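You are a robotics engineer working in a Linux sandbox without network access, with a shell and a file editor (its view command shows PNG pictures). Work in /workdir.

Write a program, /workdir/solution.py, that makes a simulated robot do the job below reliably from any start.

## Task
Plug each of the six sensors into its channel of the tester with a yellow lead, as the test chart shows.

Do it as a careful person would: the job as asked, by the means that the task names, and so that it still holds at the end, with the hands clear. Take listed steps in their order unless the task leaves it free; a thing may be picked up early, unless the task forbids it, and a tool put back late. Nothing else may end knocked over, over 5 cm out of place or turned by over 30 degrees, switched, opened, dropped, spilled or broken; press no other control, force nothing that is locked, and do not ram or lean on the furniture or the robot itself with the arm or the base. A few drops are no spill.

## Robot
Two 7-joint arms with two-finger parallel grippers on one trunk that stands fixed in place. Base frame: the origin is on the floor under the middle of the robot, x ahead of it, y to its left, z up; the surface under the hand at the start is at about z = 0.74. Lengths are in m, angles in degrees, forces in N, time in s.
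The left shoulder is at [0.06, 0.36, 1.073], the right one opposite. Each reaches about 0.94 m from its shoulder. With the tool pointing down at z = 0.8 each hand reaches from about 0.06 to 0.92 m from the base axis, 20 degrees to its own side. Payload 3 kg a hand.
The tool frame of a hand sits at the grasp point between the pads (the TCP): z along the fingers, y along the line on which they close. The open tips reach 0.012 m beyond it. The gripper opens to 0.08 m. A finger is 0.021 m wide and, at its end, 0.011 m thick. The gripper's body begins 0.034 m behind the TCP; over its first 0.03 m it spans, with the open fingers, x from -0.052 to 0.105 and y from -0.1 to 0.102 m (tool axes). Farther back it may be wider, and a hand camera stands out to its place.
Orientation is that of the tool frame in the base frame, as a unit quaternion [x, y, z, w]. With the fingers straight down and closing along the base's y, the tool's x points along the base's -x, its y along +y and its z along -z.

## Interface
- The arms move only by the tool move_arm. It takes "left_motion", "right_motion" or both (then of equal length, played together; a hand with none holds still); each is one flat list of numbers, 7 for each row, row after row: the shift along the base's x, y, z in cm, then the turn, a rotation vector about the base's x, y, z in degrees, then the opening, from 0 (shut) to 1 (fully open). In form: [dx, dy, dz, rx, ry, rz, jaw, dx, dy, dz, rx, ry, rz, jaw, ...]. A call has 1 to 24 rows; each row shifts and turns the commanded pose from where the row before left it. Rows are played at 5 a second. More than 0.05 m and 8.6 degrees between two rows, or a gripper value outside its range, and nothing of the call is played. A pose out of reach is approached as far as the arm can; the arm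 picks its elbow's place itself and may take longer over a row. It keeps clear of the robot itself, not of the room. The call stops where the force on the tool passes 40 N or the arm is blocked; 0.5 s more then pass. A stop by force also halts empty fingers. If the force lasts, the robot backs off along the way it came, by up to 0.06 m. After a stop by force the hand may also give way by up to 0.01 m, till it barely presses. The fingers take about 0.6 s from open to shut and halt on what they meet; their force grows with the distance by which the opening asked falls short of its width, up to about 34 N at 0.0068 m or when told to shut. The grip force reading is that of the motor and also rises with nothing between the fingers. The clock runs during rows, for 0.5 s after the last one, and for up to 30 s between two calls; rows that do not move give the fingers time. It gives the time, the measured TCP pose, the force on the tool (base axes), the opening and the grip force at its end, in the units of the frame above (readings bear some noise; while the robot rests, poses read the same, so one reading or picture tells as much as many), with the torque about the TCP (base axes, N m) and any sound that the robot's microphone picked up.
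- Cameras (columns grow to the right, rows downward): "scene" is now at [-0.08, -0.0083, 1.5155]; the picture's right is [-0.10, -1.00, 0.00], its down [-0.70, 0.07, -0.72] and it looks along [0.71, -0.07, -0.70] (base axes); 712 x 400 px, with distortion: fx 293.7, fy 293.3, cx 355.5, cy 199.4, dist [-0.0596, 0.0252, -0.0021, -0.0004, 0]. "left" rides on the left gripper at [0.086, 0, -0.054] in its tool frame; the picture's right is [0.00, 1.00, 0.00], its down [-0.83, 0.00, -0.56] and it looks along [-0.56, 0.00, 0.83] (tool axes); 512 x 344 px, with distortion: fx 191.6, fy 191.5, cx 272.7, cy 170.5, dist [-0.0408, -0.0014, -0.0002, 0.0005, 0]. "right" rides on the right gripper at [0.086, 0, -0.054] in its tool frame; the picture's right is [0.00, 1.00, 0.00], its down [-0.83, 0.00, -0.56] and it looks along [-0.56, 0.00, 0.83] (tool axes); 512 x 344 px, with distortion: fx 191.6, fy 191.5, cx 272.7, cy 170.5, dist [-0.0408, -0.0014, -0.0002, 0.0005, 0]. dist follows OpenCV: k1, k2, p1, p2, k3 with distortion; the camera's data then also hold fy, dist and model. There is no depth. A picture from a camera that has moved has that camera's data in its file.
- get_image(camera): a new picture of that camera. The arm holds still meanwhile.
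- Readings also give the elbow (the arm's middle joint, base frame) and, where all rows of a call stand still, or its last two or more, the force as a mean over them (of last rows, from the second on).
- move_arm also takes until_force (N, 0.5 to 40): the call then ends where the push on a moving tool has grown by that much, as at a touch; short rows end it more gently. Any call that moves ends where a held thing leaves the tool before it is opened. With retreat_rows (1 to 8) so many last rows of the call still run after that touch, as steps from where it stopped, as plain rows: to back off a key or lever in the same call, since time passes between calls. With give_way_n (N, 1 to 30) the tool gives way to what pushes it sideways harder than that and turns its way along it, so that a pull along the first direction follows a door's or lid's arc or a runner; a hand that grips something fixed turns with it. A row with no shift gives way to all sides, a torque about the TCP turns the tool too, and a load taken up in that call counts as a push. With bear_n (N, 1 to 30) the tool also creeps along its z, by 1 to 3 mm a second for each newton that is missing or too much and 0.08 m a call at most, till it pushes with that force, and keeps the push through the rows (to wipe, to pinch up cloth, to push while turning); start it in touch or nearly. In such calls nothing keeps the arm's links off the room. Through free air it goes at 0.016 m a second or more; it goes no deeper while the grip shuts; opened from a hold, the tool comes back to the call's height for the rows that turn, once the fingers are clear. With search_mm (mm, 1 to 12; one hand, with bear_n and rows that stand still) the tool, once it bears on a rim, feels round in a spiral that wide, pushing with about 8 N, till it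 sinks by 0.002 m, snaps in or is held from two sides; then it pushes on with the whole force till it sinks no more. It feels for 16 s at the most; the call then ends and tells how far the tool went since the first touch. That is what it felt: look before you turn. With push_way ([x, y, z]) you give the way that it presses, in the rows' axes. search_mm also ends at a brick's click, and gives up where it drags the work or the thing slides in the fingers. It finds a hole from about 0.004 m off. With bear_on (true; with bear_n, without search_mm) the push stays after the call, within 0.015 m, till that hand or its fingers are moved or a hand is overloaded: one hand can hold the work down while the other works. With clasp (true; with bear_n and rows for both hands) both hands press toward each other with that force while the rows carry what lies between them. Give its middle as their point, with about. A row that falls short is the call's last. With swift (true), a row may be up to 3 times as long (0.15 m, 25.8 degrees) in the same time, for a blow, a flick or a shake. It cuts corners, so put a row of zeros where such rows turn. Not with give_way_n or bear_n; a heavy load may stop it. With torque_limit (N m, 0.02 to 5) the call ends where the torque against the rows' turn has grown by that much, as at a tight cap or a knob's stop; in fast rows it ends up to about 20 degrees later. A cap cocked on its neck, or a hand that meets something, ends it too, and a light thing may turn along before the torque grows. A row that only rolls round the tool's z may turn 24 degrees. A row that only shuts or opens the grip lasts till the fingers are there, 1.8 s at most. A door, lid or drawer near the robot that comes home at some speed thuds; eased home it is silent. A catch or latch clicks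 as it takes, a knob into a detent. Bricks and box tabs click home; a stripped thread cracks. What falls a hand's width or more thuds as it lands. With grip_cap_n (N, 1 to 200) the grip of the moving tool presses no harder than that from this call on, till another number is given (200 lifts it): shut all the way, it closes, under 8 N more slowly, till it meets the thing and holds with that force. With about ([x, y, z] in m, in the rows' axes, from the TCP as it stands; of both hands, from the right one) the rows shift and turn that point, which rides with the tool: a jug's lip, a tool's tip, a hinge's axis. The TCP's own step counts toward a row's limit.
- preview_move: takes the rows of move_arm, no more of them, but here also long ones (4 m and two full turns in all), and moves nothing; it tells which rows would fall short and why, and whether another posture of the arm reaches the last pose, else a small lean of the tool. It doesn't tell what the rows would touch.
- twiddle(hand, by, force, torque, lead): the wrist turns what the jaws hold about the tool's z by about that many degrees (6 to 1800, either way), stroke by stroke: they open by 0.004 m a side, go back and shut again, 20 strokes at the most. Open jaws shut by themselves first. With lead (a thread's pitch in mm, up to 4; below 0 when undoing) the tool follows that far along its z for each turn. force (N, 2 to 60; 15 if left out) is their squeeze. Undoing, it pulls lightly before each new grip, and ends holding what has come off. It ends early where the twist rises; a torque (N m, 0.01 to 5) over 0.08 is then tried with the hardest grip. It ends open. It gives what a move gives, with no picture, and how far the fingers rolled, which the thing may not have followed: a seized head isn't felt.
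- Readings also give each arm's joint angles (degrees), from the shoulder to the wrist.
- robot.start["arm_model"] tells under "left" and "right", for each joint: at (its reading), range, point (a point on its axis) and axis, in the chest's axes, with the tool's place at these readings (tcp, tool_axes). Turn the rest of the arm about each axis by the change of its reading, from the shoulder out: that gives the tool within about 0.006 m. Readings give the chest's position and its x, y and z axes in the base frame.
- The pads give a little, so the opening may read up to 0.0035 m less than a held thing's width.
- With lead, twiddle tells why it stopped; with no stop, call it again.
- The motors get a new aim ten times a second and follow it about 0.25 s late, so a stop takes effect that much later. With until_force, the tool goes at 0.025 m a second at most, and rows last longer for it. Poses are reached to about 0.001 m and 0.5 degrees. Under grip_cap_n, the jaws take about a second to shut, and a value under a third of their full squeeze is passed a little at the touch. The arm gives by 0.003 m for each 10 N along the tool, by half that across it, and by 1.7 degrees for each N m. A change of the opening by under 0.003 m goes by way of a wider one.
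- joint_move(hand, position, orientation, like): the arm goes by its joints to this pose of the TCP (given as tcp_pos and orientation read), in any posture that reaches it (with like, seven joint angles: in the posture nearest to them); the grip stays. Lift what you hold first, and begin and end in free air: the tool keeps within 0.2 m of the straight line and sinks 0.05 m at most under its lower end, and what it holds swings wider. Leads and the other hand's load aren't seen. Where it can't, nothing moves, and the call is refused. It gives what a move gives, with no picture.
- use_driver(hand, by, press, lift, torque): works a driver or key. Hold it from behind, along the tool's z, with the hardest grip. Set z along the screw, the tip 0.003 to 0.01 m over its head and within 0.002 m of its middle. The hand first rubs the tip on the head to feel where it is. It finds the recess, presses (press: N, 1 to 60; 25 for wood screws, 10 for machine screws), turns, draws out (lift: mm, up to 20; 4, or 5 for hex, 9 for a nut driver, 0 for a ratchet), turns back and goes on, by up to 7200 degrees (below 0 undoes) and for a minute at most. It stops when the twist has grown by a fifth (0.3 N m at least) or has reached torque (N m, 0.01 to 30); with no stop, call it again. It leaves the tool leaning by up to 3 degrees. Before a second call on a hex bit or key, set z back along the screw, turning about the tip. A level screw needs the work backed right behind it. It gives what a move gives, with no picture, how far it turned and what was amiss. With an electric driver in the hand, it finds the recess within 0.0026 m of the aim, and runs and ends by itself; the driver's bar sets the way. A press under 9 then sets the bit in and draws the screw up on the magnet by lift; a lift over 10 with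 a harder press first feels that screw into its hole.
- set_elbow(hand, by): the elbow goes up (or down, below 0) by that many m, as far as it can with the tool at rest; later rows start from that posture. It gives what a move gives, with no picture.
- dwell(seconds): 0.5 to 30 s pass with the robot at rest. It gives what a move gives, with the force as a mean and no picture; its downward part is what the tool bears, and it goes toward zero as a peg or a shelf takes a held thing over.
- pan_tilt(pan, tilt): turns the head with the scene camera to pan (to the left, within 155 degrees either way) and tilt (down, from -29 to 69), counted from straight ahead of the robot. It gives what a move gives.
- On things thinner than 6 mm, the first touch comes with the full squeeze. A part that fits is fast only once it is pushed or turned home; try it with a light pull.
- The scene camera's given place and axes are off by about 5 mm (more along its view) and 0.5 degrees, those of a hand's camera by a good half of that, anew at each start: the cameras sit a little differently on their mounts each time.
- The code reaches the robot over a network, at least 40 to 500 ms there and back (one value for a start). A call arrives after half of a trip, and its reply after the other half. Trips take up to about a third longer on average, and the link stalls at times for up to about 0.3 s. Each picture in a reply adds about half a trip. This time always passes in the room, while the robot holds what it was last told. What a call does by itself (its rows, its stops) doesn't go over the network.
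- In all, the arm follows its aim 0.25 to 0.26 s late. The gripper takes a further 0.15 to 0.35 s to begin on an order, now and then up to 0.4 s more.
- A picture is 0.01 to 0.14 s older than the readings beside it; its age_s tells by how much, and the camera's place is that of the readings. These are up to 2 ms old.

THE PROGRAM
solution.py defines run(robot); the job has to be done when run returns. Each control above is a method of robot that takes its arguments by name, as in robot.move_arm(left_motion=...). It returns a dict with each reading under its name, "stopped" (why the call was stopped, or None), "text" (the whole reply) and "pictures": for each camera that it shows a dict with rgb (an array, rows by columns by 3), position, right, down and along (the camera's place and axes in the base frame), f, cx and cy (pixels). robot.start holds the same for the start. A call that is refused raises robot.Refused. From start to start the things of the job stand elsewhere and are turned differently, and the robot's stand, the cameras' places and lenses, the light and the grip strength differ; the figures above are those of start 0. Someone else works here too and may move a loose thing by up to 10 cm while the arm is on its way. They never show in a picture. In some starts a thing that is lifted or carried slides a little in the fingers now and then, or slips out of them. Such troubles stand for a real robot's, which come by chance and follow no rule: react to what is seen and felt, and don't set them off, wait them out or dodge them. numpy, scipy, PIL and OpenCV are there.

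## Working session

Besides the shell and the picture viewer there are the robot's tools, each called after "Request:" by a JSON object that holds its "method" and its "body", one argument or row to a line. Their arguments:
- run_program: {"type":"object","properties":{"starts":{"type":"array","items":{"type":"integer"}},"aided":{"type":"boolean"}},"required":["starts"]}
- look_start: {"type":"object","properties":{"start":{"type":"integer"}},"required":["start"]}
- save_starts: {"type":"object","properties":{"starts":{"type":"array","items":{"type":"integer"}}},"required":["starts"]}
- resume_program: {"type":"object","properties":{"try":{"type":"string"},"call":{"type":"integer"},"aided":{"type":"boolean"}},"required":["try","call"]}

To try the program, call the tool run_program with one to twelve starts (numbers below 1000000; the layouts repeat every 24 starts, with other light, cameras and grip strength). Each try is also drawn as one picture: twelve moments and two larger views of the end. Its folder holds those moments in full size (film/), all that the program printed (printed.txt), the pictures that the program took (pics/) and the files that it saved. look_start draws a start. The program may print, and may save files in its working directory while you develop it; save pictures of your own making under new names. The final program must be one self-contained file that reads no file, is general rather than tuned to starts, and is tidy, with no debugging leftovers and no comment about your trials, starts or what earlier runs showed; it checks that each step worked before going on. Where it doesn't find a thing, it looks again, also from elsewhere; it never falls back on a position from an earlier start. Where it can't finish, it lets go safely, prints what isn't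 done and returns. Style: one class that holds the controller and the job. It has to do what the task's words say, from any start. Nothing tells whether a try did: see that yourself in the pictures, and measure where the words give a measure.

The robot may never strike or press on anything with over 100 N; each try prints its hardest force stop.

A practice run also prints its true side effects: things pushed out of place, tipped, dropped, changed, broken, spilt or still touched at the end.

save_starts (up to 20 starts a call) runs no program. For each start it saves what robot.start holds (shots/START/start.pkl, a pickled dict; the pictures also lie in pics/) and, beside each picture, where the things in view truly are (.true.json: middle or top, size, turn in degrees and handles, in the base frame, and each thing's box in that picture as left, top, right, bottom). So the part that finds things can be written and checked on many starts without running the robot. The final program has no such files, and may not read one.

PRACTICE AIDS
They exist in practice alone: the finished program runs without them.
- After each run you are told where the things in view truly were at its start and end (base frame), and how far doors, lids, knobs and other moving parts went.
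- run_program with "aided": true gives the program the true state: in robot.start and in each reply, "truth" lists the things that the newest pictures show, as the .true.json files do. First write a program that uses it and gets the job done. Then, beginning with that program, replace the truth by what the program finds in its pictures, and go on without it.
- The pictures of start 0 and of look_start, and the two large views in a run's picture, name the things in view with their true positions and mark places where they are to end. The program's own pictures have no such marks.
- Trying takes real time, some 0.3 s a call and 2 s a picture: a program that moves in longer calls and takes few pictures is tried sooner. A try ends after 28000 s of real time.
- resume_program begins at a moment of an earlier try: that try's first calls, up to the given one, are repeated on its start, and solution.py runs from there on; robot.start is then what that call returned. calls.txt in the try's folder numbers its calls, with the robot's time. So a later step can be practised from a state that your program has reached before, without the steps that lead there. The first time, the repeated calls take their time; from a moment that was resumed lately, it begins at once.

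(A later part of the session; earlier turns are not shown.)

Request:
{"method": "run_program", "body": {
  "starts": [1008,1009,1010,1011,1012,1013,1014,1015,1016,1017,1018,1019],
  "aided": true
}}

```text
start 1008: the program ran to its end; ended at 21 s after 20 calls; force stops 0; side effects: none; picture: runs/016_start1008/film.png
truly, at the start (base frame, m): test lead middle [0.631, 0.305, 0.745]; test plug middle [0.576, 0.197, 0.747], turned -12.0 degrees; test plug middle [0.623, 0.188, 0.747], turned 3.0 degrees; test lead middle [0.691, 0.323, 0.743]; test plug middle [0.705, 0.205, 0.747], turned 115.0 degrees; test plug middle [0.748, 0.218, 0.747], turned 81.0 degrees; test lead middle [0.838, 0.327, 0.743]; test plug middle [0.813, 0.21, 0.747], turned 96.0 degrees; test plug middle [0.861, 0.209, 0.747], turned 76.0 degrees; test lead middle [0.556, -0.323, 0.743]; test plug middle [0.569, -0.205, 0.747], turned -56.0 degrees; test plug middle [0.615, -0.22, 0.747], turned -95.0 degrees; test lead middle [0.739, -0.351, 0.743]; test plug middle [0.721, -0.233, 0.747], turned -87.0 degrees; test plug middle [0.769, -0.235, 0.747], turned -106.0 degrees; test lead middle [0.818, -0.364, 0.743]
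truly, at the end (base frame, m): test lead middle [0.631, 0.305, 0.745]; test plug middle [0.576, 0.197, 0.747], turned -12.0 degrees; test plug middle [0.623, 0.188, 0.747], turned 3.0 degrees; test lead middle [0.691, 0.323, 0.743]; test plug middle [0.705, 0.205, 0.747], turned 115.0 degrees; test plug middle [0.748, 0.218, 0.747], turned 81.0 degrees; test lead middle [0.838, 0.327, 0.743]; test plug middle [0.813, 0.21, 0.747], turned 96.0 degrees; test plug middle [0.861, 0.209, 0.747], turned 76.0 degrees; test lead middle [0.556, -0.323, 0.743]; test plug middle [0.569, -0.205, 0.747], turned -56.0 degrees; test plug middle [0.615, -0.22, 0.747], turned -95.0 degrees; test lead middle [0.739, -0.351, 0.743]; test lead middle [0.818, -0.364, 0.743]; test plug middle [0.829, -0.245, 0.747], turned -100.0 degrees; test plug middle [0.875, -0.258, 0.747], turned -119.0 degrees

start 1009: the program ran to its end; ended at 29 s after 20 calls; force stops 0; side effects: none; picture: runs/016_start1009/film.png
truly, at the start (base frame, m): test lead middle [0.719, 0.388, 0.743]; test plug middle [0.672, 0.278, 0.747], turned 97.0 degrees; test plug middle [0.719, 0.269, 0.747], turned -48.0 degrees; test lead middle [0.698, 0.297, 0.744]; test plug middle [0.667, 0.183, 0.747], turned 69.0 degrees; test plug middle [0.715, 0.181, 0.747], turned 91.0 degrees; test lead middle [0.841, 0.346, 0.743]; test plug middle [0.798, 0.234, 0.747], turned 87.0 degrees; test plug middle [0.845, 0.226, 0.747], turned 66.0 degrees; test lead middle [0.55, -0.361, 0.742]; test plug middle [0.578, -0.245, 0.747], turned -67.0 degrees; test plug middle [0.621, -0.265, 0.747], turned -47.0 degrees; test lead middle [0.679, -0.362, 0.743]; test plug middle [0.666, -0.244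, 0.747], turned -89.0 degrees; test plug middle [0.714, -0.248, 0.747], turned -108.0 degrees; test lead middle [0.83, -0.391, 0.743]
truly, at the end (base frame, m): test lead middle [0.719, 0.388, 0.743]; test plug middle [0.672, 0.278, 0.747], turned 97.0 degrees; test plug middle [0.719, 0.269, 0.747], turned -48.0 degrees; test lead middle [0.698, 0.297, 0.744]; test plug middle [0.667, 0.183, 0.747], turned 69.0 degrees; test plug middle [0.715, 0.181, 0.747], turned 91.0 degrees; test lead middle [0.841, 0.346, 0.743]; test plug middle [0.798, 0.234, 0.747], turned 87.0 degrees; test plug middle [0.845, 0.226, 0.747], turned 66.0 degrees; test lead middle [0.55, -0.361, 0.742]; test plug middle [0.578, -0.245, 0.747], turned -67.0 degrees; test plug middle [0.621, -0.265, 0.747], turned -47.0 degrees; test lead middle [0.679, -0.362, 0.743]; test plug middle [0.666, -0.244, 0.747], turned -89.0 degrees; test lead middle [0.83, -0.391, 0.743]; test plug middle [0.815, -0.272, 0.747], turned -88.0 degrees

start 1010: the program ran to its end; ended at 25 s after 20 calls; force stops 0; side effects: none; picture: runs/016_start1010/film.png
truly, at the start (base frame, m): test lead middle [0.569, 0.279, 0.743]; test plug middle [0.564, 0.159, 0.747], turned 105.0 degrees; test plug middle [0.611, 0.167, 0.747], turned 85.0 degrees; test lead middle [0.757, 0.339, 0.744]; test plug middle [0.69, 0.238, 0.747], turned 78.0 degrees; test plug middle [0.736, 0.223, 0.747], turned 68.0 degrees; test lead middle [0.781, 0.317, 0.744]; test plug middle [0.811, 0.198, 0.747], turned 9.0 degrees; test plug middle [0.855, 0.227, 0.747], turned 41.0 degrees; test lead middle [0.646, -0.394, 0.743]; test plug middle [0.592, -0.287, 0.747], turned -67.0 degrees; test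 plug middle [0.638, -0.274, 0.747], turned -90.0 degrees; test lead middle [0.72, -0.363, 0.743]; test plug middle [0.697, -0.241, 0.747], turned -62.0 degrees; test plug middle [0.746, -0.252, 0.747], turned -109.0 degrees; test lead middle [0.801, -0.381, 0.743]
truly, at the end (base frame, m): test lead middle [0.569, 0.279, 0.743]; test plug middle [0.564, 0.159, 0.747], turned 105.0 degrees; test plug middle [0.611, 0.167, 0.747], turned 85.0 degrees; test lead middle [0.757, 0.339, 0.744]; test plug middle [0.69, 0.238, 0.747], turned 78.0 degrees; test plug middle [0.736, 0.223, 0.747], turned 68.0 degrees; test lead middle [0.781, 0.317, 0.744]; test plug middle [0.811, 0.198, 0.747], turned 9.0 degrees; test plug middle [0.855, 0.227, 0.747], turned 41.0 degrees; test lead middle [0.646, -0.394, 0.743]; test plug middle [0.592, -0.287, 0.747], turned -67.0 degrees; test plug middle [0.638, -0.274, 0.747], turned -90.0 degrees; test lead middle [0.72, -0.363, 0.743]; test plug middle [0.697, -0.241, 0.747], turned -62.0 degrees; test lead middle [0.801, -0.381, 0.743]; test plug middle [0.817, -0.263, 0.747], turned -67.0 degrees

start 1011: the program ran to its end; ended at 27 s after 20 calls; force stops 0; side effects: none; picture: runs/016_start1011/film.png
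truly, at the start (base frame, m): test lead middle [0.662, 0.319, 0.744]; test plug middle [0.616, 0.203, 0.747], turned -35.0 degrees; test plug middle [0.663, 0.206, 0.747], turned 68.0 degrees; test lead middle [0.716, 0.323, 0.744]; test plug middle [0.7, 0.205, 0.747], turned -177.0 degrees; test plug middle [0.746, 0.208, 0.747], turned 174.0 degrees; test lead middle [0.854, 0.339, 0.743]; test plug middle [0.826, 0.223, 0.747], turned 94.0 degrees; test plug middle [0.874, 0.221, 0.747], turned 74.0 degrees; test lead middle [0.78, -0.443, 0.744]; test plug middle [0.725, -0.329, 0.747], turned 70.0 degrees; test plug middle [0.779, -0.331, 0.747], turned -72.0 degrees; test lead middle [0.675, -0.368, 0.743]; test plug middle [0.673, -0.249, 0.747], turned -93.0 degrees; test plug middle [0.72, -0.258, 0.747], turned -115.0 degrees; test lead middle [0.818, -0.36, 0.743]
truly, at the end (base frame, m): test lead middle [0.662, 0.319, 0.744]; test plug middle [0.616, 0.203, 0.747], turned -35.0 degrees; test plug middle [0.663, 0.206, 0.747], turned 68.0 degrees; test lead middle [0.716, 0.323, 0.744]; test plug middle [0.7, 0.205, 0.747], turned -177.0 degrees; test plug middle [0.746, 0.208, 0.747], turned 174.0 degrees; test lead middle [0.854, 0.339, 0.743]; test plug middle [0.826, 0.223, 0.747], turned 94.0 degrees; test plug middle [0.874, 0.221, 0.747], turned 74.0 degrees; test lead middle [0.78, -0.443, 0.744]; test plug middle [0.725, -0.329, 0.747], turned 70.0 degrees; test plug middle [0.779, -0.331, 0.747], turned -72.0 degrees; test lead middle [0.675, -0.368, 0.743]; test plug middle [0.673, -0.249, 0.747], turned -93.0 degrees; test lead middle [0.818, -0.36, 0.743]; test plug middle [0.823, -0.241, 0.747], turned -94.0 degrees

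start 1012: the program ran to its end; ended at 23 s after 20 calls; force stops 0; side effects: none; picture: runs/016_start1012/film.png
truly, at the start (base frame, m): test lead middle [0.609, 0.318, 0.743]; test plug middle [0.594, 0.2, 0.747], turned 100.0 degrees; test plug middle [0.641, 0.203, 0.747], turned 80.0 degrees; test lead middle [0.726, 0.342, 0.743]; test plug middle [0.702, 0.225, 0.747], turned 96.0 degrees; test plug middle [0.75, 0.225, 0.747], turned 76.0 degrees; test lead middle [0.84, 0.305, 0.743]; test plug middle [0.863, 0.188, 0.747], turned 119.0 degrees; test plug middle [0.907, 0.206, 0.747], turned 99.0 degrees; test lead middle [0.619, -0.348, 0.743]; test plug middle [0.583, -0.234, 0.747], turned -78.0 degrees; test plug middle [0.631, -0.229, 0.747], turned -97.0 degrees; test lead middle [0.751, -0.341, 0.743]; test plug middle [0.697, -0.235, 0.747], turned -69.0 degrees; test plug middle [0.743, -0.222, 0.747], turned -88.0 degrees; test lead middle [0.886, -0.368, 0.743]
truly, at the end (base frame, m): test lead middle [0.609, 0.318, 0.743]; test plug middle [0.594, 0.2, 0.747], turned 100.0 degrees; test plug middle [0.641, 0.203, 0.747], turned 80.0 degrees; test lead middle [0.726, 0.342, 0.743]; test plug middle [0.702, 0.225, 0.747], turned 96.0 degrees; test plug middle [0.75, 0.225, 0.747], turned 76.0 degrees; test lead middle [0.84, 0.305, 0.743]; test plug middle [0.863, 0.188, 0.747], turned 119.0 degrees; test plug middle [0.907, 0.206, 0.747], turned 99.0 degrees; test lead middle [0.619, -0.348, 0.743]; test plug middle [0.583, -0.234, 0.747], turned -78.0 degrees; test plug middle [0.631, -0.229, 0.747], turned -97.0 degrees; test lead middle [0.751, -0.341, 0.743]; test plug middle [0.697, -0.235, 0.747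], turned -69.0 degrees; test lead middle [0.886, -0.368, 0.743]; test plug middle [0.817, -0.27, 0.747], turned -60.0 degrees

start 1013: the program ran to its end; ended at 29 s after 20 calls; force stops 0; side effects: none; picture: runs/016_start1013/film.png
truly, at the start (base frame, m): test lead middle [0.625, 0.288, 0.743]; test plug middle [0.599, 0.171, 0.747], turned 95.0 degrees; test plug middle [0.647, 0.17, 0.747], turned 75.0 degrees; test lead middle [0.729, 0.291, 0.744]; test plug middle [0.689, 0.179, 0.747], turned 166.0 degrees; test plug middle [0.736, 0.171, 0.747], turned 159.0 degrees; test lead middle [0.784, 0.313, 0.744]; test plug middle [0.818, 0.198, 0.747], turned 127.0 degrees; test plug middle [0.86, 0.221, 0.747], turned 138.0 degrees; test lead middle [0.612, -0.381, 0.743]; test plug middle [0.599, -0.262, 0.747], turned -89.0 degrees; test plug middle [0.647, -0.267, 0.747], turned -108.0 degrees; test lead middle [0.781, -0.341, 0.743]; test plug middle [0.701, -0.252, 0.747], turned -54.0 degrees; test plug middle [0.743, -0.227, 0.747], turned -73.0 degrees; test lead middle [0.889, -0.359, 0.743]
truly, at the end (base frame, m): test lead middle [0.625, 0.288, 0.743]; test plug middle [0.599, 0.171, 0.747], turned 95.0 degrees; test plug middle [0.647, 0.17, 0.747], turned 75.0 degrees; test lead middle [0.729, 0.291, 0.744]; test plug middle [0.689, 0.179, 0.747], turned 166.0 degrees; test lead middle [0.784, 0.313, 0.744]; test plug middle [0.818, 0.198, 0.747], turned 127.0 degrees; test plug middle [0.86, 0.221, 0.747], turned 138.0 degrees; test lead middle [0.612, -0.381, 0.743]; test plug middle [0.599, -0.262, 0.747], turned -89.0 degrees; test plug middle [0.647, -0.267, 0.747], turned -108.0 degrees; test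 lead middle [0.781, -0.341, 0.743]; test plug middle [0.701, -0.252, 0.747], turned -54.0 degrees; test lead middle [0.889, -0.359, 0.743]; test plug middle [0.845, -0.248, 0.747], turned -74.0 degrees; test plug middle [0.893, -0.24, 0.747], turned -93.0 degrees

start 1014: the program ran to its end; ended at 25 s after 20 calls; force stops 0; side effects: none; picture: runs/016_start1014/film.png
truly, at the start (base frame, m): test lead middle [0.602, 0.345, 0.743]; test plug middle [0.585, 0.226, 0.747], turned 100.0 degrees; test plug middle [0.633, 0.229, 0.747], turned 79.0 degrees; test lead middle [0.762, 0.313, 0.744]; test plug middle [0.681, 0.225, 0.747], turned 140.0 degrees; test plug middle [0.722, 0.2, 0.747], turned 177.0 degrees; test lead middle [0.788, 0.322, 0.746]; test plug middle [0.766, 0.198, 0.747], turned 88.0 degrees; test plug middle [0.812, 0.213, 0.747], turned 111.0 degrees; test lead middle [0.571, -0.4, 0.743]; test plug middle [0.61, -0.287, 0.747], turned -97.0 degrees; test plug middle [0.651, -0.311, 0.747], turned -126.0 degrees; test lead middle [0.689, -0.343, 0.743]; test plug middle [0.698, -0.224, 0.747], turned -100.0 degrees; test plug middle [0.744, -0.237, 0.747], turned -119.0 degrees; test lead middle [0.835, -0.395, 0.743]
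truly, at the end (base frame, m): test lead middle [0.602, 0.345, 0.743]; test plug middle [0.585, 0.226, 0.747], turned 100.0 degrees; test plug middle [0.633, 0.229, 0.747], turned 79.0 degrees; test lead middle [0.762, 0.313, 0.744]; test plug middle [0.681, 0.225, 0.747], turned 140.0 degrees; test plug middle [0.722, 0.2, 0.747], turned 177.0 degrees; test lead middle [0.788, 0.322, 0.746]; test plug middle [0.766, 0.198, 0.747], turned 88.0 degrees; test plug middle [0.812, 0.213, 0.747], turned 111.0 degrees; test lead middle [0.571, -0.4, 0.743]; test plug middle [0.61, -0.287, 0.747], turned -97.0 degrees; test plug middle [0.651, -0.311, 0.747], turned -126.0 degrees; test lead middle [0.689, -0.343, 0.743]; test plug middle [0.698, -0.224, 0.747], turned -100.0 degrees; test lead middle [0.835, -0.395, 0.743]; test plug middle [0.844, -0.276, 0.747], turned -100.0 degrees

start 1015: the program ran to its end; ended at 25 s after 20 calls; force stops 0; side effects: none; picture: runs/016_start1015/film.png
truly, at the start (base frame, m): test lead middle [0.624, 0.328, 0.743]; test plug middle [0.614, 0.209, 0.747], turned 89.0 degrees; test plug middle [0.662, 0.215, 0.747], turned 96.0 degrees; test lead middle [0.639, 0.243, 0.744]; test plug middle [0.684, 0.132, 0.747], turned 81.0 degrees; test plug middle [0.724, 0.158, 0.747], turned 23.0 degrees; test lead middle [0.79, 0.32, 0.743]; test plug middle [0.767, 0.202, 0.747], turned 97.0 degrees; test plug middle [0.815, 0.203, 0.747], turned 76.0 degrees; test lead middle [0.648, -0.411, 0.743]; test plug middle [0.616, -0.296, 0.747], turned -80.0 degrees; test plug middle [0.664, -0.293, 0.747], turned -99.0 degrees; test lead middle [0.732, -0.341, 0.743]; test plug middle [0.699, -0.226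, 0.747], turned -80.0 degrees; test plug middle [0.747, -0.223, 0.747], turned -99.0 degrees; test lead middle [0.871, -0.334, 0.743]
truly, at the end (base frame, m): test lead middle [0.624, 0.328, 0.743]; test plug middle [0.614, 0.209, 0.747], turned 89.0 degrees; test plug middle [0.662, 0.215, 0.747], turned 96.0 degrees; test lead middle [0.639, 0.243, 0.744]; test plug middle [0.684, 0.132, 0.747], turned 81.0 degrees; test lead middle [0.79, 0.32, 0.743]; test plug middle [0.767, 0.202, 0.747], turned 97.0 degrees; test plug middle [0.815, 0.203, 0.747], turned 76.0 degrees; test lead middle [0.648, -0.411, 0.743]; test plug middle [0.616, -0.296, 0.747], turned -80.0 degrees; test plug middle [0.664, -0.293, 0.747], turned -99.0 degrees; test lead middle [0.732, -0.341, 0.743]; test plug middle [0.699, -0.226, 0.747], turned -80.0 degrees; test lead middle [0.871, -0.334, 0.743]; test plug middle [0.796, -0.241, 0.747], turned -56.0 degrees; test plug middle [0.838, -0.219, 0.747], turned -75.0 degrees

start 1016: the program ran to its end; ended at 25 s after 20 calls; force stops 0; side effects: none; picture: runs/016_start1016/film.png
truly, at the start (base frame, m): test lead middle [0.566, 0.335, 0.743]; test plug middle [0.585, 0.217, 0.747], turned 90.0 degrees; test plug middle [0.63, 0.234, 0.747], turned 85.0 degrees; test lead middle [0.782, 0.289, 0.743]; test plug middle [0.708, 0.195, 0.747], turned 69.0 degrees; test plug middle [0.751, 0.174, 0.747], turned 49.0 degrees; test lead middle [0.866, 0.335, 0.743]; test plug middle [0.835, 0.219, 0.747], turned 93.0 degrees; test plug middle [0.883, 0.216, 0.747], turned 73.0 degrees; test lead middle [0.603, -0.37, 0.743]; test plug middle [0.576, -0.253, 0.747], turned -82.0 degrees; test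 plug middle [0.624, -0.252, 0.747], turned -101.0 degrees; test lead middle [0.753, -0.34, 0.743]; test plug middle [0.682, -0.25, 0.747], turned -50.0 degrees; test plug middle [0.72, -0.221, 0.747], turned 97.0 degrees; test lead middle [0.842, -0.384, 0.743]
truly, at the end (base frame, m): test lead middle [0.566, 0.335, 0.743]; test plug middle [0.585, 0.217, 0.747], turned 90.0 degrees; test plug middle [0.63, 0.234, 0.747], turned 85.0 degrees; test lead middle [0.782, 0.289, 0.743]; test plug middle [0.708, 0.195, 0.747], turned 69.0 degrees; test lead middle [0.866, 0.335, 0.743]; test plug middle [0.835, 0.219, 0.747], turned 93.0 degrees; test plug middle [0.883, 0.216, 0.747], turned 73.0 degrees; test lead middle [0.603, -0.37, 0.743]; test plug middle [0.576, -0.253, 0.747], turned -82.0 degrees; test plug middle [0.624, -0.252, 0.747], turned -101.0 degrees; test lead middle [0.753, -0.34, 0.743]; test plug middle [0.682, -0.25, 0.747], turned -50.0 degrees; test lead middle [0.842, -0.384, 0.743]; test plug middle [0.836, -0.264, 0.747], turned -84.0 degrees; test plug middle [0.884, -0.272, 0.747], turned -108.0 degrees

start 1017: the program ran to its end; ended at 24 s after 20 calls; force stops 0; side effects: none; picture: runs/016_start1017/film.png
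truly, at the start (base frame, m): test lead middle [0.654, 0.288, 0.743]; test plug middle [0.58, 0.194, 0.747], turned 70.0 degrees; test plug middle [0.623, 0.172, 0.747], turned 49.0 degrees; test lead middle [0.74, 0.296, 0.743]; test plug middle [0.722, 0.178, 0.747], turned 99.0 degrees; test plug middle [0.77, 0.18, 0.747], turned 79.0 degrees; test lead middle [0.908, 0.324, 0.743]; test plug middle [0.867, 0.212, 0.747], turned 88.0 degrees; test plug middle [0.915, 0.205, 0.747], turned 68.0 degrees; test lead middle [0.674, -0.35, 0.744]; test plug middle [0.599, -0.259, 0.747], turned -158.0 degrees; test plug middle [0.64, -0.235, 0.747], turned -163.0 degrees; test lead middle [0.719, -0.356, 0.744]; test plug middle [0.703, -0.235, 0.747], turned -83.0 degrees; test plug middle [0.749, -0.244, 0.747], turned 159.0 degrees; test lead middle [0.835, -0.393, 0.743]
truly, at the end (base frame, m): test lead middle [0.654, 0.288, 0.743]; test plug middle [0.58, 0.194, 0.747], turned 70.0 degrees; test plug middle [0.623, 0.172, 0.747], turned 49.0 degrees; test lead middle [0.74, 0.296, 0.743]; test lead middle [0.908, 0.324, 0.743]; test plug middle [0.867, 0.212, 0.747], turned 88.0 degrees; test plug middle [0.915, 0.205, 0.747], turned 68.0 degrees; test lead middle [0.674, -0.35, 0.744]; test plug middle [0.599, -0.259, 0.747], turned -158.0 degrees; test plug middle [0.64, -0.235, 0.747], turned -163.0 degrees; test lead middle [0.719, -0.356, 0.744]; test lead middle [0.835, -0.393, 0.743]; test plug middle [0.823, -0.274, 0.747], turned -90.0 degrees; test plug middle [0.871, -0.279, 0.747], turned -109.0 degrees; test chart middle [1.082, 0.029, 0.873], turned -80.0 degrees

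start 1018: the program ran to its end; ended at 23 s after 20 calls; force stops 0; side effects: none; picture: runs/016_start1018/film.png
truly, at the start (base frame, m): test lead middle [0.603, 0.297, 0.743]; test plug middle [0.588, 0.178, 0.747], turned 100.0 degrees; test plug middle [0.636, 0.181, 0.747], turned 80.0 degrees; test lead middle [0.683, 0.329, 0.743]; test plug middle [0.708, 0.212, 0.747], turned 120.0 degrees; test plug middle [0.752, 0.232, 0.747], turned 100.0 degrees; test lead middle [0.785, 0.295, 0.743]; test plug middle [0.824, 0.182, 0.747], turned 127.0 degrees; test plug middle [0.865, 0.206, 0.747], turned 106.0 degrees; test lead middle [0.607, -0.334, 0.743]; test plug middle [0.587, -0.216, 0.747], turned -86.0 degrees; test plug middle [0.635, -0.218, 0.747], turned -105.0 degrees; test lead middle [0.709, -0.384, 0.744]; test plug middle [0.693, -0.263, 0.747], turned -59.0 degrees; test plug middle [0.739, -0.272, 0.747], turned -90.0 degrees; test lead middle [0.758, -0.361, 0.743]
truly, at the end (base frame, m): test lead middle [0.603, 0.297, 0.743]; test plug middle [0.588, 0.178, 0.747], turned 100.0 degrees; test plug middle [0.636, 0.181, 0.747], turned 80.0 degrees; test lead middle [0.683, 0.329, 0.743]; test plug middle [0.708, 0.212, 0.747], turned 120.0 degrees; test plug middle [0.752, 0.232, 0.747], turned 100.0 degrees; test lead middle [0.785, 0.295, 0.743]; test plug middle [0.824, 0.182, 0.747], turned 127.0 degrees; test plug middle [0.865, 0.206, 0.747], turned 106.0 degrees; test lead middle [0.607, -0.334, 0.743]; test plug middle [0.587, -0.216, 0.747], turned -86.0 degrees; test plug middle [0.635, -0.218, 0.747], turned -105.0 degrees; test lead middle [0.709, -0.384, 0.744]; test plug middle [0.693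, -0.263, 0.747], turned -59.0 degrees; test lead middle [0.758, -0.361, 0.743]; test plug middle [0.781, -0.244, 0.747], turned 25.0 degrees

start 1019: the program ran to its end; ended at 33 s after 20 calls; force stops 0; side effects: none; picture: runs/016_start1019/film.png
truly, at the start (base frame, m): test lead middle [0.59, 0.322, 0.743]; test plug middle [0.591, 0.202, 0.747], turned 108.0 degrees; test plug middle [0.638, 0.212, 0.747], turned 88.0 degrees; test lead middle [0.713, 0.336, 0.744]; test plug middle [0.704, 0.216, 0.747], turned 34.0 degrees; test plug middle [0.751, 0.222, 0.747], turned 56.0 degrees; test lead middle [0.786, 0.303, 0.743]; test plug middle [0.804, 0.186, 0.747], turned 104.0 degrees; test plug middle [0.85, 0.2, 0.747], turned -178.0 degrees; test lead middle [0.635, -0.37, 0.743]; test plug middle [0.593, -0.258, 0.747], turned -75.0 degrees; test plug middle [0.64, -0.251, 0.747], turned -95.0 degrees; test lead middle [0.686, -0.313, 0.743]; test plug middle [0.688, -0.19, 0.747], turned -173.0 degrees; test plug middle [0.73, -0.213, 0.747], turned -114.0 degrees; test lead middle [0.796, -0.378, 0.743]
truly, at the end (base frame, m): test lead middle [0.59, 0.322, 0.743]; test plug middle [0.591, 0.202, 0.747], turned 108.0 degrees; test plug middle [0.638, 0.212, 0.747], turned 88.0 degrees; test lead middle [0.713, 0.336, 0.744]; test plug middle [0.704, 0.216, 0.747], turned 34.0 degrees; test plug middle [0.751, 0.222, 0.747], turned 56.0 degrees; test lead middle [0.786, 0.303, 0.743]; test plug middle [0.804, 0.186, 0.747], turned 104.0 degrees; test plug middle [0.85, 0.2, 0.747], turned -178.0 degrees; test lead middle [0.635, -0.37, 0.743]; test plug middle [0.593, -0.258, 0.747], turned -75.0 degrees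; test plug middle [0.64, -0.251, 0.747], turned -95.0 degrees; test lead middle [0.686, -0.313, 0.743]; test plug middle [0.688, -0.19, 0.747], turned -173.0 degrees; test lead middle [0.796, -0.378, 0.743]; test plug middle [0.815, -0.26, 0.747], turned -105.0 degrees
```

Request:
{"method": "run_program", "body": {
  "starts": [1020,1021,1022,1023,1024,1025,1026,1027,1028,1029,1030,1031],
  "aided": true
}}

```text
start 1020: the program ran to its end; ended at 29 s after 20 calls; force stops 0; side effects: none; picture: runs/017_start1020/film.png
truly, at the start (base frame, m): test lead middle [0.664, 0.307, 0.744]; test plug middle [0.578, 0.224, 0.747], turned -14.0 degrees; test plug middle [0.617, 0.197, 0.747], turned 14.0 degrees; test lead middle [0.731, 0.327, 0.745]; test plug middle [0.696, 0.212, 0.747], turned -27.0 degrees; test plug middle [0.742, 0.208, 0.747], turned -161.0 degrees; test lead middle [0.791, 0.282, 0.744]; test plug middle [0.804, 0.163, 0.747], turned 154.0 degrees; test plug middle [0.85, 0.177, 0.747], turned -175.0 degrees; test lead middle [0.641, -0.366, 0.744]; test plug middle [0.573, -0.267, 0.747], turned 12.0 degrees; test plug middle [0.617, -0.249, 0.747], turned -31.0 degrees; test lead middle [0.715, -0.367, 0.744]; test plug middle [0.71, -0.248, 0.747], turned -28.0 degrees; test plug middle [0.757, -0.255, 0.747], turned 175.0 degrees; test lead middle [0.811, -0.363, 0.743]
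truly, at the end (base frame, m): test lead middle [0.664, 0.307, 0.744]; test plug middle [0.578, 0.224, 0.747], turned -14.0 degrees; test plug middle [0.617, 0.197, 0.747], turned 14.0 degrees; test lead middle [0.731, 0.327, 0.745]; test plug middle [0.696, 0.212, 0.747], turned -27.0 degrees; test plug middle [0.742, 0.208, 0.747], turned -161.0 degrees; test lead middle [0.791, 0.282, 0.744]; test plug middle [0.804, 0.163, 0.747], turned 154.0 degrees; test plug middle [0.85, 0.177, 0.747], turned -175.0 degrees; test lead middle [0.641, -0.366, 0.744]; test plug middle [0.573, -0.267, 0.747], turned 12.0 degrees; test plug middle [0.617, -0.249, 0.747], turned -31.0 degrees; test lead middle [0.715, -0.367, 0.744]; test lead middle [0.811, -0.363, 0.743]; test plug middle [0.793, -0.245, 0.747], turned -86.0 degrees; test plug middle [0.841, -0.248, 0.747], turned -105.0 degrees

start 1021: the program ran to its end; ended at 23 s after 20 calls; force stops 0; side effects: none; picture: runs/017_start1021/film.png
truly, at the start (base frame, m): test lead middle [0.594, 0.295, 0.743]; test plug middle [0.589, 0.175, 0.747], turned 105.0 degrees; test plug middle [0.636, 0.183, 0.747], turned 85.0 degrees; test lead middle [0.677, 0.32, 0.743]; test plug middle [0.705, 0.203, 0.747], turned 122.0 degrees; test plug middle [0.749, 0.224, 0.747], turned 101.0 degrees; test lead middle [0.781, 0.295, 0.743]; test plug middle [0.798, 0.176, 0.747], turned 116.0 degrees; test plug middle [0.843, 0.192, 0.747], turned 95.0 degrees; test lead middle [0.582, -0.343, 0.743]; test plug middle [0.598, -0.225, 0.747], turned -103.0 degrees; test plug middle [0.643, -0.241, 0.747], turned -122.0 degrees; test lead middle [0.755, -0.375, 0.743]; test plug middle [0.719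, -0.261, 0.747], turned -78.0 degrees; test plug middle [0.767, -0.256, 0.747], turned -97.0 degrees; test lead middle [0.892, -0.333, 0.743]
truly, at the end (base frame, m): test lead middle [0.594, 0.295, 0.743]; test plug middle [0.589, 0.175, 0.747], turned 105.0 degrees; test plug middle [0.636, 0.183, 0.747], turned 85.0 degrees; test lead middle [0.677, 0.32, 0.743]; test plug middle [0.705, 0.203, 0.747], turned 122.0 degrees; test plug middle [0.749, 0.224, 0.747], turned 101.0 degrees; test lead middle [0.781, 0.295, 0.743]; test plug middle [0.798, 0.176, 0.747], turned 116.0 degrees; test plug middle [0.843, 0.192, 0.747], turned 95.0 degrees; test lead middle [0.582, -0.343, 0.743]; test plug middle [0.598, -0.225, 0.747], turned -103.0 degrees; test plug middle [0.643, -0.241, 0.747], turned -122.0 degrees; test lead middle [0.755, -0.375, 0.743]; test plug middle [0.767, -0.256, 0.747], turned -97.0 degrees; test lead middle [0.892, -0.333, 0.743]; test plug middle [0.835, -0.228, 0.747], turned -67.0 degrees

start 1022: the program ran to its end; ended at 25 s after 20 calls; force stops 0; side effects: none; picture: runs/017_start1022/film.png
truly, at the start (base frame, m): test lead middle [0.571, 0.329, 0.743]; test plug middle [0.572, 0.209, 0.747], turned 108.0 degrees; test plug middle [0.619, 0.219, 0.747], turned 88.0 degrees; test lead middle [0.699, 0.331, 0.743]; test plug middle [0.674, 0.214, 0.747], turned 96.0 degrees; test plug middle [0.722, 0.214, 0.747], turned 76.0 degrees; test lead middle [0.859, 0.313, 0.743]; test plug middle [0.878, 0.195, 0.747], turned 117.0 degrees; test plug middle [0.923, 0.212, 0.747], turned 96.0 degrees; test lead middle [0.603, -0.408, 0.743]; test plug middle [0.585, -0.29, 0.747], turned -85.0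 degrees; test plug middle [0.633, -0.292, 0.747], turned 87.0 degrees; test lead middle [0.686, -0.328, 0.743]; test plug middle [0.62, -0.224, 0.747], turned 135.0 degrees; test plug middle [0.668, -0.22, 0.747], turned -88.0 degrees; test lead middle [0.81, -0.396, 0.743]
truly, at the end (base frame, m): test lead middle [0.571, 0.329, 0.743]; test plug middle [0.572, 0.209, 0.747], turned 108.0 degrees; test plug middle [0.619, 0.219, 0.747], turned 88.0 degrees; test lead middle [0.699, 0.331, 0.743]; test plug middle [0.674, 0.214, 0.747], turned 96.0 degrees; test plug middle [0.722, 0.214, 0.747], turned 76.0 degrees; test lead middle [0.859, 0.313, 0.743]; test plug middle [0.878, 0.195, 0.747], turned 117.0 degrees; test plug middle [0.923, 0.212, 0.747], turned 96.0 degrees; test lead middle [0.603, -0.408, 0.743]; test plug middle [0.585, -0.29, 0.747], turned -85.0 degrees; test plug middle [0.633, -0.292, 0.747], turned 87.0 degrees; test lead middle [0.686, -0.328, 0.743]; test plug middle [0.62, -0.224, 0.747], turned 135.0 degrees; test plug middle [0.668, -0.22, 0.747], turned -88.0 degrees; test lead middle [0.81, -0.396, 0.743]

start 1023: the program ran to its end; ended at 25 s after 20 calls; force stops 0; side effects: none; picture: runs/017_start1023/film.png
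truly, at the start (base frame, m): test lead middle [0.624, 0.298, 0.743]; test plug middle [0.6, 0.18, 0.747], turned 96.0 degrees; test plug middle [0.648, 0.18, 0.747], turned 76.0 degrees; test lead middle [0.731, 0.345, 0.743]; test plug middle [0.687, 0.234, 0.747], turned 78.0 degrees; test plug middle [0.734, 0.225, 0.747], turned 69.0 degrees; test lead middle [0.805, 0.347, 0.743]; test plug middle [0.794, 0.231, 0.747], turned 109.0 degrees; test plug middle [0.841, 0.231, 0.747], turned -73.0 degrees; test lead middle [0.625, -0.353, 0.743]; test plug middle [0.605, -0.236, 0.747], turned -86.0 degrees; test plug middle [0.653, -0.237, 0.747], turned -105.0 degrees; test lead middle [0.748, -0.393, 0.743]; test plug middle [0.712, -0.279, 0.747], turned -78.0 degrees; test plug middle [0.76, -0.274, 0.747], turned -97.0 degrees; test lead middle [0.883, -0.379, 0.743]
truly, at the end (base frame, m): test lead middle [0.624, 0.298, 0.743]; test plug middle [0.6, 0.18, 0.747], turned 96.0 degrees; test plug middle [0.648, 0.18, 0.747], turned 76.0 degrees; test lead middle [0.731, 0.345, 0.743]; test plug middle [0.687, 0.234, 0.747], turned 78.0 degrees; test plug middle [0.734, 0.225, 0.747], turned 69.0 degrees; test lead middle [0.805, 0.347, 0.743]; test plug middle [0.794, 0.231, 0.747], turned 109.0 degrees; test plug middle [0.841, 0.231, 0.747], turned -73.0 degrees; test lead middle [0.625, -0.353, 0.743]; test plug middle [0.605, -0.236, 0.747], turned -86.0 degrees; test plug middle [0.653, -0.237, 0.747], turned -105.0 degrees; test lead middle [0.748, -0.393, 0.743]; test plug middle [0.712, -0.279, 0.747], turned -78.0 degrees; test lead middle [0.883, -0.379, 0.743]; test plug middle [0.824, -0.276, 0.747], turned -66.0 degrees

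start 1024: the program ran to its end; ended at 28 s after 20 calls; force stops 0; side effects: none; picture: runs/017_start1024/film.png
truly, at the start (base frame, m): test lead middle [0.617, 0.298, 0.743]; test plug middle [0.612, 0.178, 0.747], turned 105.0 degrees; test plug middle [0.659, 0.186, 0.747], turned 85.0 degrees; test lead middle [0.753, 0.305, 0.743]; test plug middle [0.717, 0.191, 0.747], turned 90.0 degrees; test plug middle [0.765, 0.186, 0.747], turned 70.0 degrees; test lead middle [0.852, 0.334, 0.743]; test plug middle [0.801, 0.225, 0.747], turned 83.0 degrees; test plug middle [0.848, 0.214, 0.747], turned 63.0 degrees; test lead middle [0.653, -0.353, 0.743]; test plug middle [0.618, -0.238, 0.747], turned -79.0 degrees; test plug middle [0.666, -0.234, 0.747], turned -98.0 degrees; test lead middle [0.743, -0.349, 0.743]; test plug middle [0.709, -0.234, 0.747], turned -79.0 degrees; test plug middle [0.757, -0.231, 0.747], turned -98.0 degrees; test lead middle [0.895, -0.393, 0.743]
truly, at the end (base frame, m): test lead middle [0.617, 0.298, 0.743]; test plug middle [0.612, 0.178, 0.747], turned 105.0 degrees; test plug middle [0.659, 0.186, 0.747], turned 85.0 degrees; test lead middle [0.753, 0.305, 0.743]; test plug middle [0.717, 0.191, 0.747], turned 90.0 degrees; test lead middle [0.852, 0.334, 0.743]; test plug middle [0.801, 0.225, 0.747], turned 83.0 degrees; test plug middle [0.848, 0.214, 0.747], turned 63.0 degrees; test lead middle [0.653, -0.353, 0.743]; test plug middle [0.618, -0.238, 0.747], turned -79.0 degrees; test plug middle [0.666, -0.234, 0.747], turned -98.0 degrees; test lead middle [0.743, -0.349, 0.743]; test lead middle [0.895, -0.393, 0.743]; test plug middle [0.839, -0.287, 0.747], turned -67.0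 degrees; test plug middle [0.885, -0.274, 0.747], turned -86.0 degrees; test chart middle [1.004, 0.038, 0.873], turned -82.0 degrees

start 1025: the program ran to its end; ended at 25 s after 20 calls; force stops 0; side effects: none; picture: runs/017_start1025/film.png
truly, at the start (base frame, m): test lead middle [0.658, 0.354, 0.743]; test plug middle [0.618, 0.242, 0.747], turned 88.0 degrees; test plug middle [0.665, 0.235, 0.747], turned 68.0 degrees; test lead middle [0.771, 0.337, 0.743]; test plug middle [0.711, 0.233, 0.747], turned 78.0 degrees; test plug middle [0.757, 0.218, 0.747], turned 57.0 degrees; test lead middle [0.862, 0.32, 0.743]; test plug middle [0.814, 0.21, 0.747], turned 84.0 degrees; test plug middle [0.861, 0.2, 0.747], turned 63.0 degrees; test lead middle [0.628, -0.393, 0.743]; test plug middle [0.605, -0.276, 0.747], turned -84.0 degrees; test plug middle [0.653, -0.277, 0.747], turned -103.0 degrees; test lead middle [0.762, -0.386, 0.744]; test plug middle [0.709, -0.279, 0.747], turned 42.0 degrees; test plug middle [0.756, -0.266, 0.747], turned -76.0 degrees; test lead middle [0.797, -0.348, 0.743]
truly, at the end (base frame, m): test lead middle [0.658, 0.354, 0.743]; test plug middle [0.618, 0.242, 0.747], turned 88.0 degrees; test plug middle [0.665, 0.235, 0.747], turned 68.0 degrees; test lead middle [0.771, 0.337, 0.743]; test plug middle [0.711, 0.233, 0.747], turned 78.0 degrees; test plug middle [0.757, 0.218, 0.747], turned 57.0 degrees; test lead middle [0.862, 0.32, 0.743]; test plug middle [0.814, 0.21, 0.747], turned 84.0 degrees; test plug middle [0.861, 0.2, 0.747], turned 63.0 degrees; test lead middle [0.628, -0.393, 0.743]; test plug middle [0.605, -0.276, 0.747], turned -84.0 degrees; test plug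 middle [0.653, -0.277, 0.747], turned -103.0 degrees; test lead middle [0.762, -0.386, 0.744]; test plug middle [0.709, -0.279, 0.747], turned 42.0 degrees; test lead middle [0.797, -0.348, 0.743]; test plug middle [0.804, -0.228, 0.747], turned 11.0 degrees

start 1026: the program ran to its end; ended at 31 s after 20 calls; force stops 0; side effects: none; picture: runs/017_start1026/film.png
truly, at the start (base frame, m): test lead middle [0.608, 0.319, 0.743]; test plug middle [0.612, 0.199, 0.747], turned 110.0 degrees; test plug middle [0.658, 0.21, 0.747], turned 89.0 degrees; test lead middle [0.721, 0.271, 0.743]; test plug middle [0.711, 0.151, 0.747], turned 103.0 degrees; test plug middle [0.759, 0.157, 0.747], turned 83.0 degrees; test lead middle [0.783, 0.343, 0.743]; test plug middle [0.774, 0.224, 0.747], turned 103.0 degrees; test plug middle [0.821, 0.23, 0.747], turned 83.0 degrees; test lead middle [0.619, -0.375, 0.743]; test plug middle [0.58, -0.262, 0.747], turned -58.0 degrees; test plug middle [0.626, -0.256, 0.747], turned -150.0 degrees; test lead middle [0.669, -0.355, 0.745]; test plug middle [0.67, -0.234, 0.747], turned -157.0 degrees; test plug middle [0.717, -0.246, 0.747], turned 178.0 degrees; test lead middle [0.806, -0.37, 0.743]
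truly, at the end (base frame, m): test lead middle [0.608, 0.319, 0.743]; test plug middle [0.612, 0.199, 0.747], turned 110.0 degrees; test plug middle [0.658, 0.21, 0.747], turned 89.0 degrees; test lead middle [0.721, 0.271, 0.743]; test lead middle [0.783, 0.343, 0.743]; test plug middle [0.774, 0.224, 0.747], turned 103.0 degrees; test plug middle [0.821, 0.23, 0.747], turned 83.0 degrees; test lead middle [0.619, -0.375, 0.743]; test plug middle [0.58, -0.262, 0.747], turned -58.0 degrees; test plug middle [0.626, -0.256, 0.747], turned -150.0 degrees; test lead middle [0.669, -0.355, 0.745]; test plug middle [0.67, -0.234, 0.747], turned -157.0 degrees; test lead middle [0.806, -0.37, 0.743]; test plug middle [0.81, -0.251, 0.747], turned -97.0 degrees; test plug middle [0.857, -0.262, 0.747], turned -116.0 degrees; test chart middle [1.034, 0.021, 0.873], turned -83.0 degrees

start 1027: the program ran to its end; ended at 28 s after 20 calls; force stops 0; side effects: none; picture: runs/017_start1027/film.png
truly, at the start (base frame, m): test lead middle [0.623, 0.333, 0.743]; test plug middle [0.587, 0.219, 0.747], turned 90.0 degrees; test plug middle [0.635, 0.214, 0.747], turned 70.0 degrees; test lead middle [0.736, 0.327, 0.743]; test plug middle [0.7, 0.213, 0.747], turned 90.0 degrees; test plug middle [0.747, 0.208, 0.747], turned 70.0 degrees; test lead middle [0.817, 0.323, 0.743]; test plug middle [0.815, 0.204, 0.747], turned 107.0 degrees; test plug middle [0.862, 0.213, 0.747], turned 86.0 degrees; test lead middle [0.612, -0.356, 0.743]; test plug middle [0.609, -0.237, 0.747], turned -94.0 degrees; test plug middle [0.656, -0.245, 0.747], turned -113.0 degrees; test lead middle [0.713, -0.349, 0.743]; test plug middle [0.711, -0.23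, 0.747], turned -94.0 degrees; test plug middle [0.758, -0.239, 0.747], turned -113.0 degrees; test lead middle [0.873, -0.384, 0.743]
truly, at the end (base frame, m): test lead middle [0.623, 0.333, 0.743]; test plug middle [0.587, 0.219, 0.747], turned 90.0 degrees; test plug middle [0.635, 0.214, 0.747], turned 70.0 degrees; test lead middle [0.736, 0.327, 0.743]; test plug middle [0.7, 0.213, 0.747], turned 90.0 degrees; test plug middle [0.747, 0.208, 0.747], turned 70.0 degrees; test lead middle [0.817, 0.323, 0.743]; test plug middle [0.815, 0.204, 0.747], turned 107.0 degrees; test plug middle [0.862, 0.213, 0.747], turned 86.0 degrees; test lead middle [0.612, -0.356, 0.743]; test plug middle [0.609, -0.237, 0.747], turned -94.0 degrees; test plug middle [0.656, -0.245, 0.747], turned -113.0 degrees; test lead middle [0.713, -0.349, 0.743]; test plug middle [0.758, -0.239, 0.747], turned -113.0 degrees; test lead middle [0.873, -0.384, 0.743]; test plug middle [0.834, -0.271, 0.747], turned -76.0 degrees

start 1028: the program ran to its end; ended at 26 s after 20 calls; force stops 0; side effects: none; picture: runs/017_start1028/film.png
truly, at the start (base frame, m): test lead middle [0.654, 0.316, 0.743]; test plug middle [0.593, 0.214, 0.747], turned 77.0 degrees; test plug middle [0.638, 0.198, 0.747], turned 56.0 degrees; test lead middle [0.735, 0.273, 0.743]; test plug middle [0.721, 0.154, 0.747], turned 101.0 degrees; test plug middle [0.768, 0.158, 0.747], turned 81.0 degrees; test lead middle [0.849, 0.329, 0.743]; test plug middle [0.839, 0.21, 0.747], turned 103.0 degrees; test plug middle [0.886, 0.215, 0.747], turned 83.0 degrees; test lead middle [0.582, -0.351, 0.743]; test plug middle [0.567, -0.233, 0.747], turned -89.0 degrees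; test plug middle [0.615, -0.237, 0.747], turned -108.0 degrees; test lead middle [0.754, -0.395, 0.743]; test plug middle [0.71, -0.278, 0.747], turned 121.0 degrees; test plug middle [0.757, -0.282, 0.747], turned -81.0 degrees; test lead middle [0.822, -0.359, 0.743]
truly, at the end (base frame, m): test lead middle [0.654, 0.316, 0.743]; test plug middle [0.593, 0.214, 0.747], turned 77.0 degrees; test plug middle [0.638, 0.198, 0.747], turned 56.0 degrees; test lead middle [0.735, 0.273, 0.743]; test plug middle [0.768, 0.158, 0.747], turned 81.0 degrees; test lead middle [0.849, 0.329, 0.743]; test plug middle [0.839, 0.21, 0.747], turned 103.0 degrees; test plug middle [0.886, 0.215, 0.747], turned 83.0 degrees; test lead middle [0.582, -0.351, 0.743]; test plug middle [0.567, -0.233, 0.747], turned -89.0 degrees; test plug middle [0.615, -0.237, 0.747], turned -108.0 degrees; test lead middle [0.754, -0.395, 0.743]; test plug middle [0.71, -0.278, 0.747], turned 121.0 degrees; test plug middle [0.757, -0.282, 0.747], turned -81.0 degrees; test lead middle [0.822, -0.359, 0.743]; test plug middle [0.809, -0.24, 0.747], turned -126.0 degrees

start 1029: the program ran to its end; ended at 22 s after 20 calls; force stops 0; side effects: none; picture: runs/017_start1029/film.png
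truly, at the start (base frame, m): test lead middle [0.642, 0.283, 0.743]; test plug middle [0.587, 0.177, 0.747], turned 81.0 degrees; test plug middle [0.633, 0.164, 0.747], turned 60.0 degrees; test lead middle [0.772, 0.313, 0.743]; test plug middle [0.717, 0.206, 0.747], turned 80.0 degrees; test plug middle [0.763, 0.193, 0.747], turned 63.0 degrees; test lead middle [0.857, 0.288, 0.743]; test plug middle [0.87, 0.169, 0.747], turned 113.0 degrees; test plug middle [0.915, 0.183, 0.747], turned 95.0 degrees; test lead middle [0.539, -0.312, 0.741]; test plug middle [0.584, -0.201, 0.747], turned -72.0 degrees; test plug middle [0.624, -0.228, 0.747], turned -40.0 degrees; test lead middle [0.746, -0.352, 0.744]; test plug middle [0.681, -0.25, 0.747], turned -9.0 degrees; test plug middle [0.728, -0.234, 0.747], turned 88.0 degrees; test lead middle [0.747, -0.372, 0.745]
truly, at the end (base frame, m): test lead middle [0.642, 0.283, 0.743]; test plug middle [0.587, 0.177, 0.747], turned 81.0 degrees; test plug middle [0.633, 0.164, 0.747], turned 60.0 degrees; test lead middle [0.772, 0.313, 0.743]; test plug middle [0.717, 0.206, 0.747], turned 80.0 degrees; test lead middle [0.857, 0.288, 0.743]; test plug middle [0.87, 0.169, 0.747], turned 113.0 degrees; test plug middle [0.915, 0.183, 0.747], turned 95.0 degrees; test lead middle [0.539, -0.312, 0.741]; test plug middle [0.584, -0.201, 0.747], turned -72.0 degrees; test plug middle [0.624, -0.228, 0.747], turned -40.0 degrees; test lead middle [0.746, -0.352, 0.744]; test plug middle [0.681, -0.25, 0.747], turned -9.0 degrees; test lead middle [0.747, -0.372, 0.745]; test plug middle [0.825, -0.272, 0.747], turned -11.0 degrees; test chart middle [1.08, 0.04, 0.873], turned -89.0 degrees

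start 1030: the program ran to its end; ended at 26 s after 20 calls; force stops 0; side effects: none; picture: runs/017_start1030/film.png
truly, at the start (base frame, m): test lead middle [0.544, 0.321, 0.742]; test plug middle [0.58, 0.207, 0.747], turned 118.0 degrees; test plug middle [0.622, 0.23, 0.747], turned 31.0 degrees; test lead middle [0.654, 0.28, 0.743]; test plug middle [0.679, 0.163, 0.747], turned 121.0 degrees; test plug middle [0.723, 0.182, 0.747], turned 98.0 degrees; test lead middle [0.76, 0.322, 0.743]; test plug middle [0.791, 0.206, 0.747], turned 123.0 degrees; test plug middle [0.834, 0.228, 0.747], turned 102.0 degrees; test lead middle [0.611, -0.352, 0.744]; test plug middle [0.598, -0.23, 0.747], turned 16.0 degrees; test plug middle [0.646, -0.241, 0.747], turned -131.0 degrees; test lead middle [0.672, -0.386, 0.744]; test plug middle [0.706, -0.281, 0.747], turned -121.0 degrees; test plug middle [0.753, -0.288, 0.747], turned 84.0 degrees; test lead middle [0.85, -0.369, 0.743]
truly, at the end (base frame, m): test lead middle [0.544, 0.321, 0.742]; test plug middle [0.58, 0.207, 0.747], turned 118.0 degrees; test plug middle [0.622, 0.23, 0.747], turned 31.0 degrees; test lead middle [0.654, 0.28, 0.743]; test plug middle [0.679, 0.163, 0.747], turned 121.0 degrees; test plug middle [0.723, 0.182, 0.747], turned 98.0 degrees; test lead middle [0.76, 0.322, 0.743]; test plug middle [0.791, 0.206, 0.747], turned 123.0 degrees; test plug middle [0.834, 0.228, 0.747], turned 102.0 degrees; test lead middle [0.611, -0.352, 0.744]; test plug middle [0.598, -0.23, 0.747], turned 16.0 degrees; test plug middle [0.646, -0.241, 0.747], turned -131.0 degrees; test lead middle [0.672, -0.386, 0.744]; test plug middle [0.706, -0.281, 0.747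], turned -121.0 degrees; test plug middle [0.753, -0.288, 0.747], turned 84.0 degrees; test lead middle [0.85, -0.369, 0.743]

start 1031: the program ran to its end; ended at 30 s after 20 calls; force stops 0; side effects: none; picture: runs/017_start1031/film.png
truly, at the start (base frame, m): test lead middle [0.617, 0.368, 0.744]; test plug middle [0.632, 0.25, 0.747], turned 64.0 degrees; test plug middle [0.676, 0.265, 0.747], turned 112.0 degrees; test lead middle [0.675, 0.312, 0.743]; test plug middle [0.674, 0.193, 0.747], turned 144.0 degrees; test plug middle [0.721, 0.201, 0.747], turned 78.0 degrees; test lead middle [0.863, 0.325, 0.743]; test plug middle [0.797, 0.225, 0.747], turned 75.0 degrees; test plug middle [0.842, 0.207, 0.747], turned 54.0 degrees; test lead middle [0.679, -0.382, 0.744]; test plug middle [0.606, -0.289, 0.747], turned -166.0 degrees; test plug middle [0.646, -0.268, 0.747], turned -155.0 degrees; test lead middle [0.743, -0.415, 0.744]; test plug middle [0.718, -0.299, 0.747], turned -84.0 degrees; test plug middle [0.766, -0.297, 0.747], turned -172.0 degrees; test lead middle [0.839, -0.406, 0.743]
truly, at the end (base frame, m): test lead middle [0.617, 0.368, 0.744]; test plug middle [0.632, 0.25, 0.747], turned 64.0 degrees; test plug middle [0.676, 0.265, 0.747], turned 112.0 degrees; test lead middle [0.675, 0.312, 0.743]; test plug middle [0.674, 0.193, 0.747], turned 144.0 degrees; test plug middle [0.721, 0.201, 0.747], turned 78.0 degrees; test lead middle [0.863, 0.325, 0.743]; test plug middle [0.797, 0.225, 0.747], turned 75.0 degrees; test plug middle [0.842, 0.207, 0.747], turned 54.0 degrees; test lead middle [0.679, -0.382, 0.744]; test plug middle [0.606, -0.289, 0.747], turned -166.0 degrees; test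 plug middle [0.646, -0.268, 0.747], turned -155.0 degrees; test lead middle [0.743, -0.415, 0.744]; test plug middle [0.718, -0.299, 0.747], turned -84.0 degrees; test plug middle [0.766, -0.297, 0.747], turned -172.0 degrees; test lead middle [0.839, -0.406, 0.743]
```

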